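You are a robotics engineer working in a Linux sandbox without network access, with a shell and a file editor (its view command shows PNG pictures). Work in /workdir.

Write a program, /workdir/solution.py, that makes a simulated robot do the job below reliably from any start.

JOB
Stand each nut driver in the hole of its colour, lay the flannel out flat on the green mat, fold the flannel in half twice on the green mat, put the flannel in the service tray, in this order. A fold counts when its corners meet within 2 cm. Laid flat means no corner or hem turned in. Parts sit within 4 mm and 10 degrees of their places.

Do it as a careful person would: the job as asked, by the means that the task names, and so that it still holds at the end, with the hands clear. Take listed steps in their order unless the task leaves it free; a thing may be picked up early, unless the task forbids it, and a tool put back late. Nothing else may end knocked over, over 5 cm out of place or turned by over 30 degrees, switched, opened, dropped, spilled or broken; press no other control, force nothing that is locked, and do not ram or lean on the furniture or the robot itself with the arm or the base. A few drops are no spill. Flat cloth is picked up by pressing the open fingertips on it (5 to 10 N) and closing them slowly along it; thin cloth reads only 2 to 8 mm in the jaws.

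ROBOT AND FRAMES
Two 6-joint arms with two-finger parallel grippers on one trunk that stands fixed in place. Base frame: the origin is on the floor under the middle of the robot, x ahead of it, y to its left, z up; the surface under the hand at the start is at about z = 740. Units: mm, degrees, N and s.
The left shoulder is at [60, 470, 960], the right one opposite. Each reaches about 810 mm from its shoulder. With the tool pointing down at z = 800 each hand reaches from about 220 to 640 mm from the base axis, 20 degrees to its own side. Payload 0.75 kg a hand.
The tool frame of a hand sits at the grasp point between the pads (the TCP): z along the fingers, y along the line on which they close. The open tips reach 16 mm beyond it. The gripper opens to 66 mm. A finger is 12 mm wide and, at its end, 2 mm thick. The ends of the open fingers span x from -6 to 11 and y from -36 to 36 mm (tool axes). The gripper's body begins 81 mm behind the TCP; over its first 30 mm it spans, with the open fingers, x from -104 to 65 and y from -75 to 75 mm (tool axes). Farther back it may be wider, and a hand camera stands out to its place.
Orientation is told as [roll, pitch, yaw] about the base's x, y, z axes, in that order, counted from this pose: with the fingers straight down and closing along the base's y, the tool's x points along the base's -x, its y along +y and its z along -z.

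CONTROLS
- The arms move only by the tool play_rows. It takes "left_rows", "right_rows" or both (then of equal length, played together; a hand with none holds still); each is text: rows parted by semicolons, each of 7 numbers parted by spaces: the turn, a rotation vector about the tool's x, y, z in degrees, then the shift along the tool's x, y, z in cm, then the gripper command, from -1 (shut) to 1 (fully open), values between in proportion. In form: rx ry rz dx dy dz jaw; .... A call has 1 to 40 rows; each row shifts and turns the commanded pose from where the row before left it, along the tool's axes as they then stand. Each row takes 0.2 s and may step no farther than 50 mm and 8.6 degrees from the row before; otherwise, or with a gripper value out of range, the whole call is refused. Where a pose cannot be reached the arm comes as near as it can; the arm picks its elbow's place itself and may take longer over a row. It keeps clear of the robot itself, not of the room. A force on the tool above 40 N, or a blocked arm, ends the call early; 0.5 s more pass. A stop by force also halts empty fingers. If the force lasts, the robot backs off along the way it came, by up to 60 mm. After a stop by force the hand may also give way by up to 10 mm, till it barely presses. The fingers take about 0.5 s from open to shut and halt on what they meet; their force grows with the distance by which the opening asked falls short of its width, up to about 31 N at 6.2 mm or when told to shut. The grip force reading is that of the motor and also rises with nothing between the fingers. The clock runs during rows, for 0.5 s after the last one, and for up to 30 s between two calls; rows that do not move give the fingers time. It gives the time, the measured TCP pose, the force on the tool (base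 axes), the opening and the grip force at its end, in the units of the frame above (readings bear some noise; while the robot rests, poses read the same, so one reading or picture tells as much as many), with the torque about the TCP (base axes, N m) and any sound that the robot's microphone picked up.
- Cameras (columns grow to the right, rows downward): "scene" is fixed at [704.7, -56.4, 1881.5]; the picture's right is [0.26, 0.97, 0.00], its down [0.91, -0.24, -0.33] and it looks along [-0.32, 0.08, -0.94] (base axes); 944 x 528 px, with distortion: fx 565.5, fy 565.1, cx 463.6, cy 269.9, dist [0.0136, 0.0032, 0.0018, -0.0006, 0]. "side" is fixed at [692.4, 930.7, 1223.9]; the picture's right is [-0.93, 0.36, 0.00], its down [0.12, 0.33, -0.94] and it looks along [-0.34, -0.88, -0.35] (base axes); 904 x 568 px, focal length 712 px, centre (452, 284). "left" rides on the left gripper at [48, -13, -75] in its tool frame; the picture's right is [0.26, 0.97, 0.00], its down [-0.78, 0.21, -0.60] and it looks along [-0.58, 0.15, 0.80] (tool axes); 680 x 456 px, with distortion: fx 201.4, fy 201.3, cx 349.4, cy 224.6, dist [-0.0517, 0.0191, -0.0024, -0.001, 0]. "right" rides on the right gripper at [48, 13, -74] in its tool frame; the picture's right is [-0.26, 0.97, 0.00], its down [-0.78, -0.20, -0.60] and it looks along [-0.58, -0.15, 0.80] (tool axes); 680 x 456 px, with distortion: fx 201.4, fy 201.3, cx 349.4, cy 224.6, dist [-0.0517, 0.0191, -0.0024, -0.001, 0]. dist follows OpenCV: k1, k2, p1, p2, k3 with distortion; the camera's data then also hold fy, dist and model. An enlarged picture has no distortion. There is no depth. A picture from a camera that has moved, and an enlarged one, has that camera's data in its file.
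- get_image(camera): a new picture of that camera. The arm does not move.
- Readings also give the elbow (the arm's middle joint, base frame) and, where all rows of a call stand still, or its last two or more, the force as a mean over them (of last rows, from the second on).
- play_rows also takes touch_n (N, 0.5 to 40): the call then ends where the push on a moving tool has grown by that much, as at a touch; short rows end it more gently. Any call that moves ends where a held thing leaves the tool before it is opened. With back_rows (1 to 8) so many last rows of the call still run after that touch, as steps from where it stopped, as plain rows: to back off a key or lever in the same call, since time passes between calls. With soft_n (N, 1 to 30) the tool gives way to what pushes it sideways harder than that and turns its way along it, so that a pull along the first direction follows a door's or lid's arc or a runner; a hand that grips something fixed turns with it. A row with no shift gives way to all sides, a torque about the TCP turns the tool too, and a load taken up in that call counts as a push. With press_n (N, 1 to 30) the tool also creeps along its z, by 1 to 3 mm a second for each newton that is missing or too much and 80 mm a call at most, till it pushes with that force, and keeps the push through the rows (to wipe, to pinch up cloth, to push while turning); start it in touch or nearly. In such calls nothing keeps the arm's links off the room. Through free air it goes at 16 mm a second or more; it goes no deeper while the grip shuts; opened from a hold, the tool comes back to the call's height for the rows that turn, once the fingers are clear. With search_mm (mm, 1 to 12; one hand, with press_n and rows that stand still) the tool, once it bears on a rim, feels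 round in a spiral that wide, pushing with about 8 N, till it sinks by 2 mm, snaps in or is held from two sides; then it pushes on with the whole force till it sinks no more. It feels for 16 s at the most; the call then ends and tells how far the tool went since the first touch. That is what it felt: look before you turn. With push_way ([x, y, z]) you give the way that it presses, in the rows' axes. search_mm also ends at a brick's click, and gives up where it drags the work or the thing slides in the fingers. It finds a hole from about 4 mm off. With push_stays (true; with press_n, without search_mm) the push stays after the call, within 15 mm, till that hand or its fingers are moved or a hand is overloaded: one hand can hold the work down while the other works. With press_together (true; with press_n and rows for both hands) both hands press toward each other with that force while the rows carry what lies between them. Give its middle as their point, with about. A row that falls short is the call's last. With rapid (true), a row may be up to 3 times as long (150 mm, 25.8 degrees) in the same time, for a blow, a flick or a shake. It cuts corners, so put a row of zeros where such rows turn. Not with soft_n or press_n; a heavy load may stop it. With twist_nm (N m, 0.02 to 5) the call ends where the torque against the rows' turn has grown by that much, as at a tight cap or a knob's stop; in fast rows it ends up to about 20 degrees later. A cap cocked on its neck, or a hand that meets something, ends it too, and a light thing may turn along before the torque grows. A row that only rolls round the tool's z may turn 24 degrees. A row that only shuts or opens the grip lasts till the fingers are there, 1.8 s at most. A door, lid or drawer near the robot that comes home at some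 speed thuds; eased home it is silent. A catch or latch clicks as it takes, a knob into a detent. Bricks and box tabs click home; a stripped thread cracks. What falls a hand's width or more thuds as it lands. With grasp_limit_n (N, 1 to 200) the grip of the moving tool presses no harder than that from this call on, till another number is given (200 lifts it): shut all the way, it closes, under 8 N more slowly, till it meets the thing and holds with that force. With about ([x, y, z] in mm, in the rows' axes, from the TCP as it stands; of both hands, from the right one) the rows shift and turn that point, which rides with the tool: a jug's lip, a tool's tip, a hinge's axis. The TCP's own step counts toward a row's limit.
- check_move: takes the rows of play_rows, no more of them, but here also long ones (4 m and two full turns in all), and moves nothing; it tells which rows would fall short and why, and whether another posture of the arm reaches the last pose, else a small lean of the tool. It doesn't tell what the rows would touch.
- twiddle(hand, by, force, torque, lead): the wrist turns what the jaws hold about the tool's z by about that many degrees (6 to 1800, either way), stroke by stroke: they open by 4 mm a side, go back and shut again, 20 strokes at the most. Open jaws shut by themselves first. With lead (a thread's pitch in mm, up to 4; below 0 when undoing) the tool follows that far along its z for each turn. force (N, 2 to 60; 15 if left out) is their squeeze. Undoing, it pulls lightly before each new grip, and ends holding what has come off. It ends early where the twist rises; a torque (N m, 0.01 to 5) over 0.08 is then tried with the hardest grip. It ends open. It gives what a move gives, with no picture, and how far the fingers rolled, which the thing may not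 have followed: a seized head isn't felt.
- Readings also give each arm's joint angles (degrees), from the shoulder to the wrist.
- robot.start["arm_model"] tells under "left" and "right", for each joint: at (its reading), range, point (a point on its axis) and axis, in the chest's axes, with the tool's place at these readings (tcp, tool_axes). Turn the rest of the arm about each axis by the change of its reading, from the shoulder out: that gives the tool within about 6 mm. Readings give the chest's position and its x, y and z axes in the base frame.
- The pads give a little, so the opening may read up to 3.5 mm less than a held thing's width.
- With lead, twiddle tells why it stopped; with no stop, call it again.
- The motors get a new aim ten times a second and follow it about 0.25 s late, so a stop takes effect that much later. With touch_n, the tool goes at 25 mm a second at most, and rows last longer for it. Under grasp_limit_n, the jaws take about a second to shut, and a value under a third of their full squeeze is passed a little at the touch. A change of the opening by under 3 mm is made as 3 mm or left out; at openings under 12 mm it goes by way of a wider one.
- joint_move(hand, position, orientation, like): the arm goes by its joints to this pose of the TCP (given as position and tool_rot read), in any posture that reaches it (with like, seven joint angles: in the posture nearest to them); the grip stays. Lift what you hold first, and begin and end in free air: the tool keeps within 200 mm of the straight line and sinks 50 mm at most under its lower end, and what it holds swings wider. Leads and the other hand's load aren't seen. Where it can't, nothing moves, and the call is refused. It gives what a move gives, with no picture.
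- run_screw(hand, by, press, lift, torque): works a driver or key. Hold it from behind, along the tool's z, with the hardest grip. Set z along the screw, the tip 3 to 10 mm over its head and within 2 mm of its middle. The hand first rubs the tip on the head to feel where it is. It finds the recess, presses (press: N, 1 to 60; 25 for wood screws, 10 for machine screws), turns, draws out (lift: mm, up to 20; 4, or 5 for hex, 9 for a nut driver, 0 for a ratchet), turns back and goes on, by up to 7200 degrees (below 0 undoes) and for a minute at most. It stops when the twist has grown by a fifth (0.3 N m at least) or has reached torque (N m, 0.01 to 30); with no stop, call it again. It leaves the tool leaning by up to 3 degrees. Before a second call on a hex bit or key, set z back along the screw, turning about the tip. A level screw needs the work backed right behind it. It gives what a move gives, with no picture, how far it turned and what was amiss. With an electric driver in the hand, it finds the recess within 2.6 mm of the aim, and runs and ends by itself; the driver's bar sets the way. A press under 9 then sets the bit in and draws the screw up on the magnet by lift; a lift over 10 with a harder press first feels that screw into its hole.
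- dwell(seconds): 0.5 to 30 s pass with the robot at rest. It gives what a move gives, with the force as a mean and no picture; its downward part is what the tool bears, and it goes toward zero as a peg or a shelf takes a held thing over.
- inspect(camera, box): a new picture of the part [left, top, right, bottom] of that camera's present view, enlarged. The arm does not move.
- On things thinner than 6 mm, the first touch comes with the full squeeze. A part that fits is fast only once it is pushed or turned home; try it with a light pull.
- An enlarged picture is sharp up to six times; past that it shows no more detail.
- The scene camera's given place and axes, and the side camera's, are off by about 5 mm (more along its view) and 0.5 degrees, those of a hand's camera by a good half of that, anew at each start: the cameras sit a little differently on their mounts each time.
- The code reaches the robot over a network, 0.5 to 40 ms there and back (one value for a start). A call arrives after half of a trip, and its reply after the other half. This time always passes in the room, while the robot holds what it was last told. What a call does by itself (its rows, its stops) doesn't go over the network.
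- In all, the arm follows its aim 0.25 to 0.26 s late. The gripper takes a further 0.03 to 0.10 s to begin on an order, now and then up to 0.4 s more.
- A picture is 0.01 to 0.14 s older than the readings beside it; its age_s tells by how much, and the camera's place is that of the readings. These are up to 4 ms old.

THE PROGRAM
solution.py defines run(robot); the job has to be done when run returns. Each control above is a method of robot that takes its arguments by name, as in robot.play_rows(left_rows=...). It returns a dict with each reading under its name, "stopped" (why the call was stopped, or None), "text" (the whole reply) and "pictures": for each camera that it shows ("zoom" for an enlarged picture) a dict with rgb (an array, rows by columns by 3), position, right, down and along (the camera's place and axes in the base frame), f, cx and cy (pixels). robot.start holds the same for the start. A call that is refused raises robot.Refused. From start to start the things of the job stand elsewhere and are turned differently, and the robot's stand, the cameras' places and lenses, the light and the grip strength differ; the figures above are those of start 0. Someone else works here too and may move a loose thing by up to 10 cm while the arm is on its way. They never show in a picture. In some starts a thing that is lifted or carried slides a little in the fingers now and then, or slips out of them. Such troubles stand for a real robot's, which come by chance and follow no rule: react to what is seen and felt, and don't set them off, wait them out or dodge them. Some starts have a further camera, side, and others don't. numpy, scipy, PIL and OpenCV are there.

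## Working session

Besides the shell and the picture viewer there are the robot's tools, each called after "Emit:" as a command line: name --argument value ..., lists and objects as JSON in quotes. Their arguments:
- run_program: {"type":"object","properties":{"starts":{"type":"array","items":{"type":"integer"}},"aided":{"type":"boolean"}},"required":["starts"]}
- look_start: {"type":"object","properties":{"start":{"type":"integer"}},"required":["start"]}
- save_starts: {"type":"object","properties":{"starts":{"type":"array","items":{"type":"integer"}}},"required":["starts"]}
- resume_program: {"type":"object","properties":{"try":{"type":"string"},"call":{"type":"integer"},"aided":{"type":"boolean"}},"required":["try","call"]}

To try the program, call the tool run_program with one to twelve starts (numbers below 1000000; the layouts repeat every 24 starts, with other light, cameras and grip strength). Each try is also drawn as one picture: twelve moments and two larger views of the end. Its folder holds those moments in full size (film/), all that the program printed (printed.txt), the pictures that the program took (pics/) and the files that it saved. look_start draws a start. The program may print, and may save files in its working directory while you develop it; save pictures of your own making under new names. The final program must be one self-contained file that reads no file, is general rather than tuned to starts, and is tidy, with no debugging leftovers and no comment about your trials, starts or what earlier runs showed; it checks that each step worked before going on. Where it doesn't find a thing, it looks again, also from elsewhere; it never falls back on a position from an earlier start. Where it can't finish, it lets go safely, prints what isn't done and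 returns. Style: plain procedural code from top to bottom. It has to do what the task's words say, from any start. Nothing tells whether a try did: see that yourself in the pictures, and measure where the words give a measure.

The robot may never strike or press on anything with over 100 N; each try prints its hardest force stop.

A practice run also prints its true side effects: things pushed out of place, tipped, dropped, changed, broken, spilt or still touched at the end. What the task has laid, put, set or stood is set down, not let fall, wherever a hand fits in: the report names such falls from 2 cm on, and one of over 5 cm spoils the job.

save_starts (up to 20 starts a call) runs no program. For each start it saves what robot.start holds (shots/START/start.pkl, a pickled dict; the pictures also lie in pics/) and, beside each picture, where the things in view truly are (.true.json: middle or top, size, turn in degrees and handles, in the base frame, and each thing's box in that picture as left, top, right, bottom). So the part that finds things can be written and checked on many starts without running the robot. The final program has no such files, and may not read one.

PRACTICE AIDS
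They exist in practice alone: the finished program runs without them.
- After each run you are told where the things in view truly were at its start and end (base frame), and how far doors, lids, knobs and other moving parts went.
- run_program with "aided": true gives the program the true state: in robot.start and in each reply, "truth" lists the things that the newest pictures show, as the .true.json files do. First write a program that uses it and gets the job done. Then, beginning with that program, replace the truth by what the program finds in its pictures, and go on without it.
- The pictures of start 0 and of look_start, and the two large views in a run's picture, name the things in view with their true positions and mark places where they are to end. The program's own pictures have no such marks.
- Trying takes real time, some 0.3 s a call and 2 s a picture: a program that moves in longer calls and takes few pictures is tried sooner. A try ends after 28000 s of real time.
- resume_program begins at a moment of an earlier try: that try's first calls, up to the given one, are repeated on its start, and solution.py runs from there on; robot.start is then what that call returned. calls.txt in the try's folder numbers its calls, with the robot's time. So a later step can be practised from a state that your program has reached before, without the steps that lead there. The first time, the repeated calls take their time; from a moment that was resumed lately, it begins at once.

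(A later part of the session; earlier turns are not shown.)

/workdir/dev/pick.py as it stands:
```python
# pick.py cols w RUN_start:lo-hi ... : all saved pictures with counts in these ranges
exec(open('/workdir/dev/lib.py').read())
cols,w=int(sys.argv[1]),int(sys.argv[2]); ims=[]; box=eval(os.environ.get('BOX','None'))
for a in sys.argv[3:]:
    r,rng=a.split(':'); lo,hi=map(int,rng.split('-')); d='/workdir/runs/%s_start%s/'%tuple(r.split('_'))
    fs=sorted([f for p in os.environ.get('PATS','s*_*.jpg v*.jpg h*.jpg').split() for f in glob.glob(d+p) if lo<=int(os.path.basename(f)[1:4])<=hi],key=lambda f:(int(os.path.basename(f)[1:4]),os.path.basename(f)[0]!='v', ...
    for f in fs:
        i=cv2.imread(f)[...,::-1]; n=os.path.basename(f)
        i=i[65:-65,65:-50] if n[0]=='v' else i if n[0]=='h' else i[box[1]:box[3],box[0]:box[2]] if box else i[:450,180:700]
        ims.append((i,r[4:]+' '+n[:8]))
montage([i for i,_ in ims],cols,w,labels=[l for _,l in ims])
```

```bash
cd /workdir; grep -ah "^FILM\|Error" runs/0{68,69,70}_start5/log.txt | cut -c1-200; PATS="h*.jpg" python3 dev/pick.py 7 280 068_5:0-200 069_5:0-200 070_5:0-200
```

```text
FILM (12, 12) 0 w 37.6 outer [0, 1] [1, 0] [6, 16]
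FILM (12, 12) 1 w 29.8 outer [6, 1] [-1, 0] [3, 16]
FILM (12, 12) 2 w 22.5 outer [13, 1] [-1, 0] [3, 15]
FILM (12, 12) 3 w 15.1 outer [29, 3] [-9, -2] [1, 17]
FILM (12, 12) 4 w 6.3 outer [35, 3] [-10, -2] [0, 16]
FILM (12, 12) 5 w 1.6 outer [38, 3] [-12, -3] [-3, 16]
FILM lifted 1.6 [-11, -47] [-4, 15]
FILM (25, 25) 0 w 36.8 outer [3, 1] [0, 0] [4, 16]
FILM (25, 25) 1 w 29.2 outer [8, 1] [1, 0] [4, 17]
FILM (25, 25) 2 w 22.3 outer [12, 1] [0, 0] [4, 17]
FILM (25, 25) 3 w 15.1 outer [16, 2] [0, -1] [3, 14]
FILM (25, 25) 4 w 7.5 outer [35, 2] [-1, -1] [5, 9]
FILM (25, 25) 5 w 0.6 outer [44, 3] [-8, -3] [7, 11]
FILM lifted 0.8 [-6, -48] [7, 7]
FILM (40, 40) 0 w 36.1 outer [2, 2] [1, -1] [5, 14]
FILM (40, 40) 1 w 28.9 outer [8, 2] [0, -1] [5, 15]
FILM (40, 40) 2 w 21.8 outer [12, 3] [0, -2] [4, 16]
FILM (40, 40) 3 w 14.8 outer [19, 4] [0, -3] [5, 17]
FILM (40, 40) 4 w 7.5 outer [31, 6] [-7, -5] [-1, 15]
FILM (40, 40) 5 w 1.9 outer [37, 8] [-14, -7] [-7, 10]
FILM lifted 1.9 [-11, -48] [-3, 10]
```

View /workdir/dev/v.jpg

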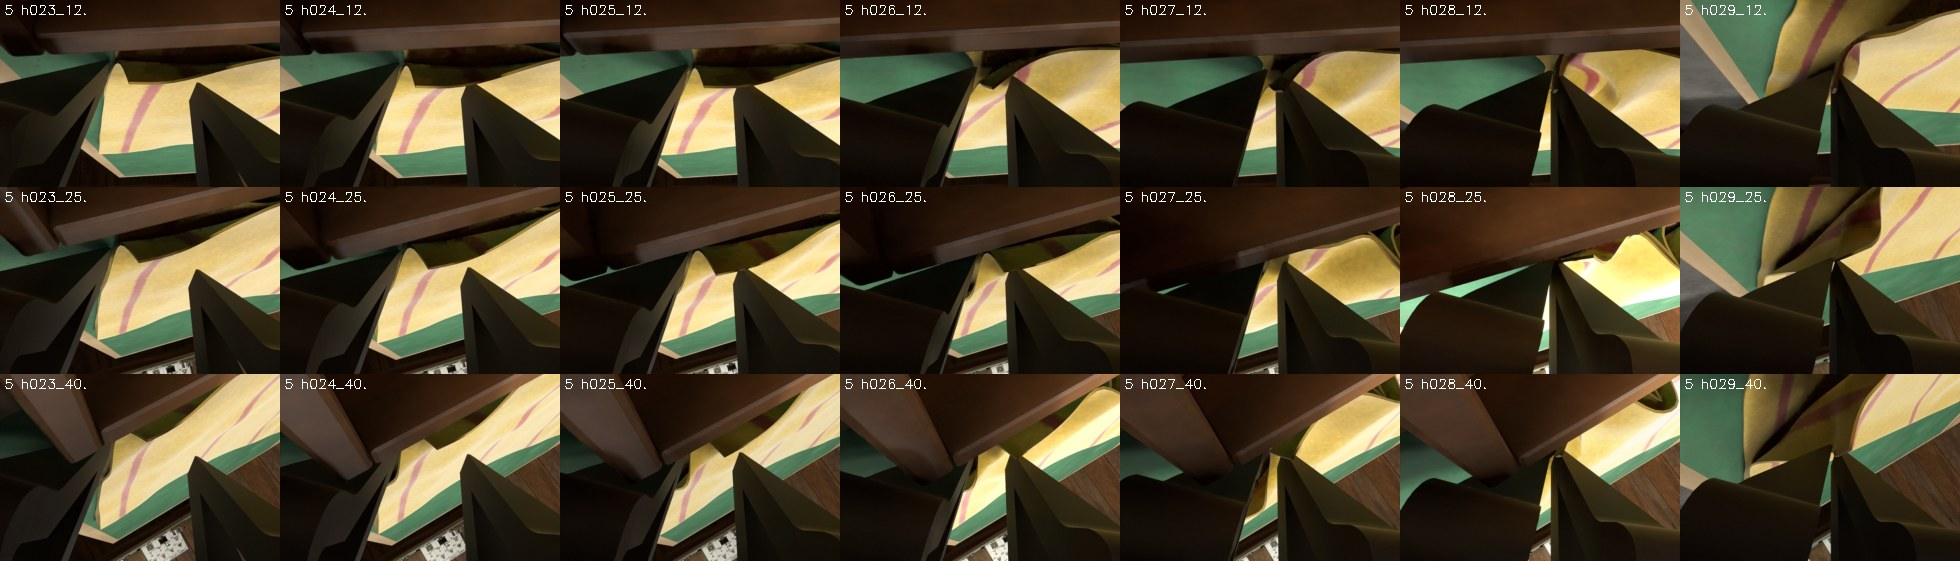

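```bash
cd /workdir; wc -l src/*.py; cat src/l_folding.py
```

```text
   192 src/a_geometry.py
   115 src/b_cameras.py
   229 src/c_landmarks.py
   288 src/d_motion.py
    67 src/e_survey.py
   221 src/f_drivers.py
   172 src/g_standing.py
   165 src/h_cloth_sight.py
    66 src/i_hanging_sight.py
   252 src/j_cloth_moves.py
   257 src/k_spreading.py
   232 src/l_folding.py
    52 src/m_stowing.py
   150 src/y_dev.py
  2458 total
# ---------------------------------------------------------------- folding the flannel

def far_corners():
    """The two corners, left and right, of the far edge that still lies on the mat."""
    cloth = cloth_on_table()
    describe(cloth)  # DEV
    true = [corner.place for corner in cloth.corners if corner.likeness > 0.5] if cloth else []
    pairs = [(a, b) for a in true for b in true if a[1] > b[1] and abs(length(a - b) - LONG_SIDE) < 20
             and min(a[0], b[0]) > cloth.outline[:, 0].max() - 60]
    if not pairs:
        raise Mishap("the far edge of the flannel is not to be seen")
    return np.array(max(pairs, key=lambda pair: pair[0][0] + pair[1][0]))


def fold_lengthwise(cloth):
    """Lift the near edge, draw the flannel within reach, and carry that edge over to the far one."""
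    back = np.clip(farthest_left(20, home_corner()[1] - 17) - 190, -245, -220)
    back = max(back, 205 - S.mat[0])
    span = lift_edge(cloth, back, SHORT_SIDE / 2 - 8)[0]
    for short, height in ((90, 100), (40, 52)):
        corners = far_corners()
        way = heading(corners[1] - corners[0])
        left = corners.mean(0) - span / 2 * direction(way) - FLAP * direction(way + 90)
        log("far corners", corners.ravel(), "left", left)  # DEV
        glide([abreast(left - short * direction(way + 90), span, height, way)], step=14)
        snap()  # DEV
    lay_edge(abreast(left, span, 0, way), way + 90, TABLE_Z + 2)


def turn_strip(strip, pivot=75.0, lever=215.0):
    """Press on the once folded flannel with both hands, and swing its right end away from the robot."""
    near_left, near_right, far_right, far_left = four_corners(strip)
    way = heading(near_right + far_right - near_left - far_left)
    first = (near_left + far_left) / 2 + pivot * direction(way)
    last = from_frame(S.mat, [max(-183, 220 - S.mat[0]) + pivot, min(130, -40 - S.mat[1])])
    turn = wrap(S.mat[2] - way)
    while distance_from("right", last + lever * direction(way + turn)) > 700:
        turn -= 3
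    log("turn", first, last, way, turn)  # DEV
    paths = {hand: [] for hand in HANDS}
    for share in np.linspace(0, 1, 28):
        spot = first + share * (last - first) + np.sin(np.pi * share) * 25 * direction(S.mat[2] - 35)
        places = spot, spot + (lever + 8 * min(1, 8 * share)) * direction(way + share * turn)
        for hand, place in zip(HANDS, places):
            paths[hand].append(reaching(hand, above_mat(place, 2), 70 * (share - 0.5), 24))
    for hand in HANDS:
        travel(hand, line(hand, paths[hand][0], tool_pose(hand, paths[hand][0], TIP)[0] + 30 * UP)[-1], 0.0, TABLE_Z + 100)
    settle(HANDS, 2.5)
    follow({hand: line(hand, S.goal[hand], *tool_pose(hand, paths[hand][0], TIP), count=4) for hand in HANDS})
    snap()  # DEV
    follow({hand: paths[hand][:1] * 3 + paths[hand] for hand in HANDS}, press_n=3.0)
    log(S.last["text"][:600]); snap()  # DEV
    draw_off({hand: 60 * UP for hand in HANDS}, 12)


def scoop(cloth, edges, inward, tilts, least, opening=44.0):
    """With both hands at once, take all layers of an edge at these places."""
    plans, ahead = {}, direction(inward)
    for hand, edge in edges.items():
        spots = [edge + inset * ahead for inset in (opening / 2 - 6, opening - 6)]
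        plans[hand] = low_pose(hand, spots, inward + (-90 if hand == "left" else 90), inward, tilts[0], least=least)
        if not plans[hand]:
            raise Mishap("the edge is out of reach")
    for hand, plan in plans.items():
        travel(hand, line(hand, plan.posture, above_mat(plan.spot, 35))[-1], opening, TABLE_Z + 100)
    settle(HANDS, 1.5)
    follow({hand: line(hand, S.goal[hand], above_mat(plan.spot, 4), count=5) for hand, plan in plans.items()})
    paths, shares = {hand: [S.goal[hand]] * 3 for hand in plans}, np.linspace(0.1, 1, 10)
    for hand, plan in plans.items():
        for share in shares:
            axes = tipped(plan.axes, inward, (tilts[1] - tilts[0]) * share ** 1.5)
            paths[hand].append(solve_near(hand, above_mat(plan.spot + share * opening / 2 * ahead, 4), axes, paths[hand][-1]))
    down = sum(plan.axes.T @ -UP for plan in plans.values())
    follow({hand: path + path[-1:] * 3 for hand, path in paths.items()}, opening * np.r_[1, 1, 1, 1 - shares, 0, 0, 0],
           press_n=7.0, push_way=list(unit(down)))
    log("scoop", [(plan.lean, plan.spot, now_at(hand)[0], width(hand)) for hand, plan in plans.items()])  # DEV
    draw_off({hand: 25 * UP for hand in HANDS}, 8)
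    for hand in HANDS:
        anchor(hand)
    tipsnap(half=60)  # DEV


def far_edge(way, size):
    """The left and right corner of the edge that lies farthest along a heading."""
    cloth = cloth_on_table()
    describe(cloth)  # DEV
    corners = cloth and np.array([outermost(cloth, way + side) for side in (45, -45)])
    if cloth is None or abs(length(corners[1] - corners[0]) - size) > 22:
        raise Mishap("the far edge of the flannel is not to be seen")
    return corners


def lead_edge(left, span, way, height, tilt, least):
    """Lead a held edge, tipped forward as far as the reach allows, with the left hand to a place."""
    poses = {}
    for hand, end in abreast(left, span, height, way - 90).items():
        yaw = way + (-90 if hand == "left" else 90)
        options = (low_pose(hand, [end[:2]], yaw, way + 180, less, end[2] + 2, least) for less in range(tilt, -41, -5))
        pose = next(filter(None, options), None)
        poses[hand] = (end, pose.axes if pose else None)
        log("lead edge", hand, end, pose and pose.lean, pose and pose.axes[:, 2] * 10)  # DEV
    count = max(len(line(hand, S.goal[hand], *poses[hand], step=14)) for hand in HANDS)
    carry({hand: line(hand, S.goal[hand], *poses[hand], count=count) for hand in HANDS})


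def pat_down(corners, way, least):
    """Pat the cloth with both hands, step by step out to two corners, so that the marks of the grips lie flat."""
    ahead = at_height(direction(way), 0)
    set_opening(HANDS, 0.0, 1)
    lead_edge(corners[0] - 30 * ahead[:2] + 9 * direction(way - 90), length(corners[1] - corners[0]) - 18, way, 28, 0, least)
    settle(HANDS, 2.0)
    paths = {hand: [S.goal[hand]] for hand in HANDS}
    for hand, path in paths.items():
        start = above_mat(aimed_at(hand)[0], 0)
        for forward in (0, 12, 23):
            for height in (16, 16, 8, 0, -4, -4, -4, 8, 16):
                path += line(hand, path[-1], start + forward * ahead + height * UP, count=1)
        path += line(hand, path[-1], start + 23 * ahead + 70 * UP, count=4)
    follow(paths)


def fold_over(cloth, tilts, insets, least, opening=32.0):
    """Lift the near edge, draw the flannel within reach, and carry that edge over to the far one."""
    near_left, near_right, far_right, far_left = four_corners(cloth)
    way, size = heading(far_left + far_right - near_left - near_right), length(far_left - far_right)
    half, along = length(far_left - near_left) / 2, unit(near_right - near_left)
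    scoop(cloth, {"left": near_left + insets[0] * along, "right": near_right - insets[1] * along}, way, tilts, least, opening)
    span = length(near_right - near_left) - sum(insets)
    side = max(to_frame(S.mat, near_left)[1], size - 215) - insets[0] - 0
    while farthest_left(20, side) < half - 190 and side < 218 - insets[0]:
        side += 4
    left, height = from_frame(S.mat, [max(-205, 205 - S.mat[0]), side]), half - 25
    lead_edge((aimed_at("left")[0][:2] + left) / 2, span, (way + S.mat[2]) / 2, 0.6 * height, 0, least)
    for _ in range(4):
        lead_edge(left, span, S.mat[2], height, 0, least)
        corners = far_edge(S.mat[2], size)
        beyond = to_frame(S.mat, corners)[:, 0].min() - (half - 190)
        log("beyond", beyond, height)  # DEV
        if beyond < 14:
            break
        height += 0.7 * beyond
    for short, height, tilt in ((half - 25, half - 35, 0), (90, 95, 0), (42, 52, 10)):
        way = heading(corners[1] - corners[0]) + 90
        left = corners[0] + insets[0] * direction(way - 90) - (opening - 2) * direction(way)
        log("far corners", corners.ravel(), "left", left)  # DEV
        lead_edge(left - short * direction(way), span, way, height, tilt, least)
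        if short > 50:
            corners = far_edge(way, size)
    S.end = left, span, way; save_state("above%d" % half)  # DEV
    lead_edge(left, span, way, 18, 20, least)
    tipsnap(half=60)  # DEV
    set_opening(HANDS, 20.0)
    set_opening(HANDS, 64.0)
    draw_off({hand: 35 * UP for hand in HANDS}, 12)
    tipsnap(half=60); tell("released")  # DEV
    pat_down(corners, way, least)
    tipsnap(half=60)  # DEV


def lead_end(hand, spot, way, height, tilt, opening=0.0):
    """Lead a held edge to a spot, the hand tipped forward along its way as far as the reach allows."""
    yaw = yaw_of(hand) + wrap(way + 90 - yaw_of(hand), 180)
    for less in range(tilt, -50, -2):
        axes = tipped(tool_axes(yaw), way + 180, less)
        if any(q[2] > 28 for q in postures(hand, above_mat(spot, height), axes, TIP, 0.5)):
            break
    path = line(hand, S.goal[hand], above_mat(spot, height), axes, step=14, count=4 if opening else None)
    stopped = follow({hand: path}, np.linspace(0, opening, len(path) + 1)[1:])
    log("roll", spot, height, tilt, axes[:, 2] * 10)  # DEV
    if stopped:
        raise Mishap(stopped)


def leave_end(hand, end, way, height):
    """Bring a held edge to just above its end, and open the fingers forward so that it falls that way."""
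    lead_end(hand, end - (FLAP + 4) * direction(way), way, height, 20)
    snap()  # DEV
    lead_end(hand, end + 4 * direction(way), way, height + 8, 10, 64.0)
    draw_off({hand: 60 * UP}, 15)


def take_side(hand, cloth, place, inward, tilt, opening=SWEEP_OPENING):
    """Take all layers of the folded flannel by one side; returns whether that worked."""
    plan = plan_sweep(hand, place, inward, tilt, opening)
    if plan and sweep(plan, cloth):
        if holds_cloth(hand):
            return True
        let_go([hand])
    return False


def strip_ends(strip):
    """The points on the right and left end of the once folded flannel that lie midway between its edges."""
    near_left, near_right, far_right, far_left = four_corners(strip)
    return (far + getattr(S, "inset", 55.0) * unit(near - far) for near, far in ((near_right, far_right), (near_left, far_left)))


# The second fold's course: how far along the strip, how high and how far tipped forward.
ROLL_OVER = ((72, 58, 48), (115, 42, 40), (165, 36, 20))


def fold_crosswise():
    """With the right hand, roll both layers of the strip's right end over to its left end, so low that no corner droops."""
    for _ in range(4):
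        strip = look_at_cloth()
        log("STRIP", sides_of(four_corners(strip))); save_state("fold1")  # DEV
        start, end = strip_ends(strip)
        way = heading(end - start)
        if take_side("right", strip, start, way, 10.0):
            break
    else:
        raise Mishap("the right hand could not take the end of the strip")
    ahead = direction(way)
    back = next((back for back in range(0, 200, 5) if distance_from("right", end - (back + FLAP) * ahead) < 575), 200)
    log("back", back)  # DEV
    start, end = start + (FLAP - back) * ahead, end - back * ahead
    if back:
        lead_end("right", start, way, 24, 10)
    lead_end("right", start + 30 * ahead, way, 42, 28)
    strip = cloth_on_table()
    describe(strip)  # DEV
    seen = strip and list(strip_ends(strip))[1]
    log("end seen", seen - end)  # DEV
    if strip is None or length(seen - end) > 35:
        raise Mishap("the strip has not followed the hand")
    for along, height, tilt in ROLL_OVER:
        lead_end("right", start + along * ahead, way, height, tilt)
        snap()  # DEV
    lead_end("right", seen - (FLAP + 60) * ahead, way, 35, 20)
    leave_end("right", seen, way, 30)
```

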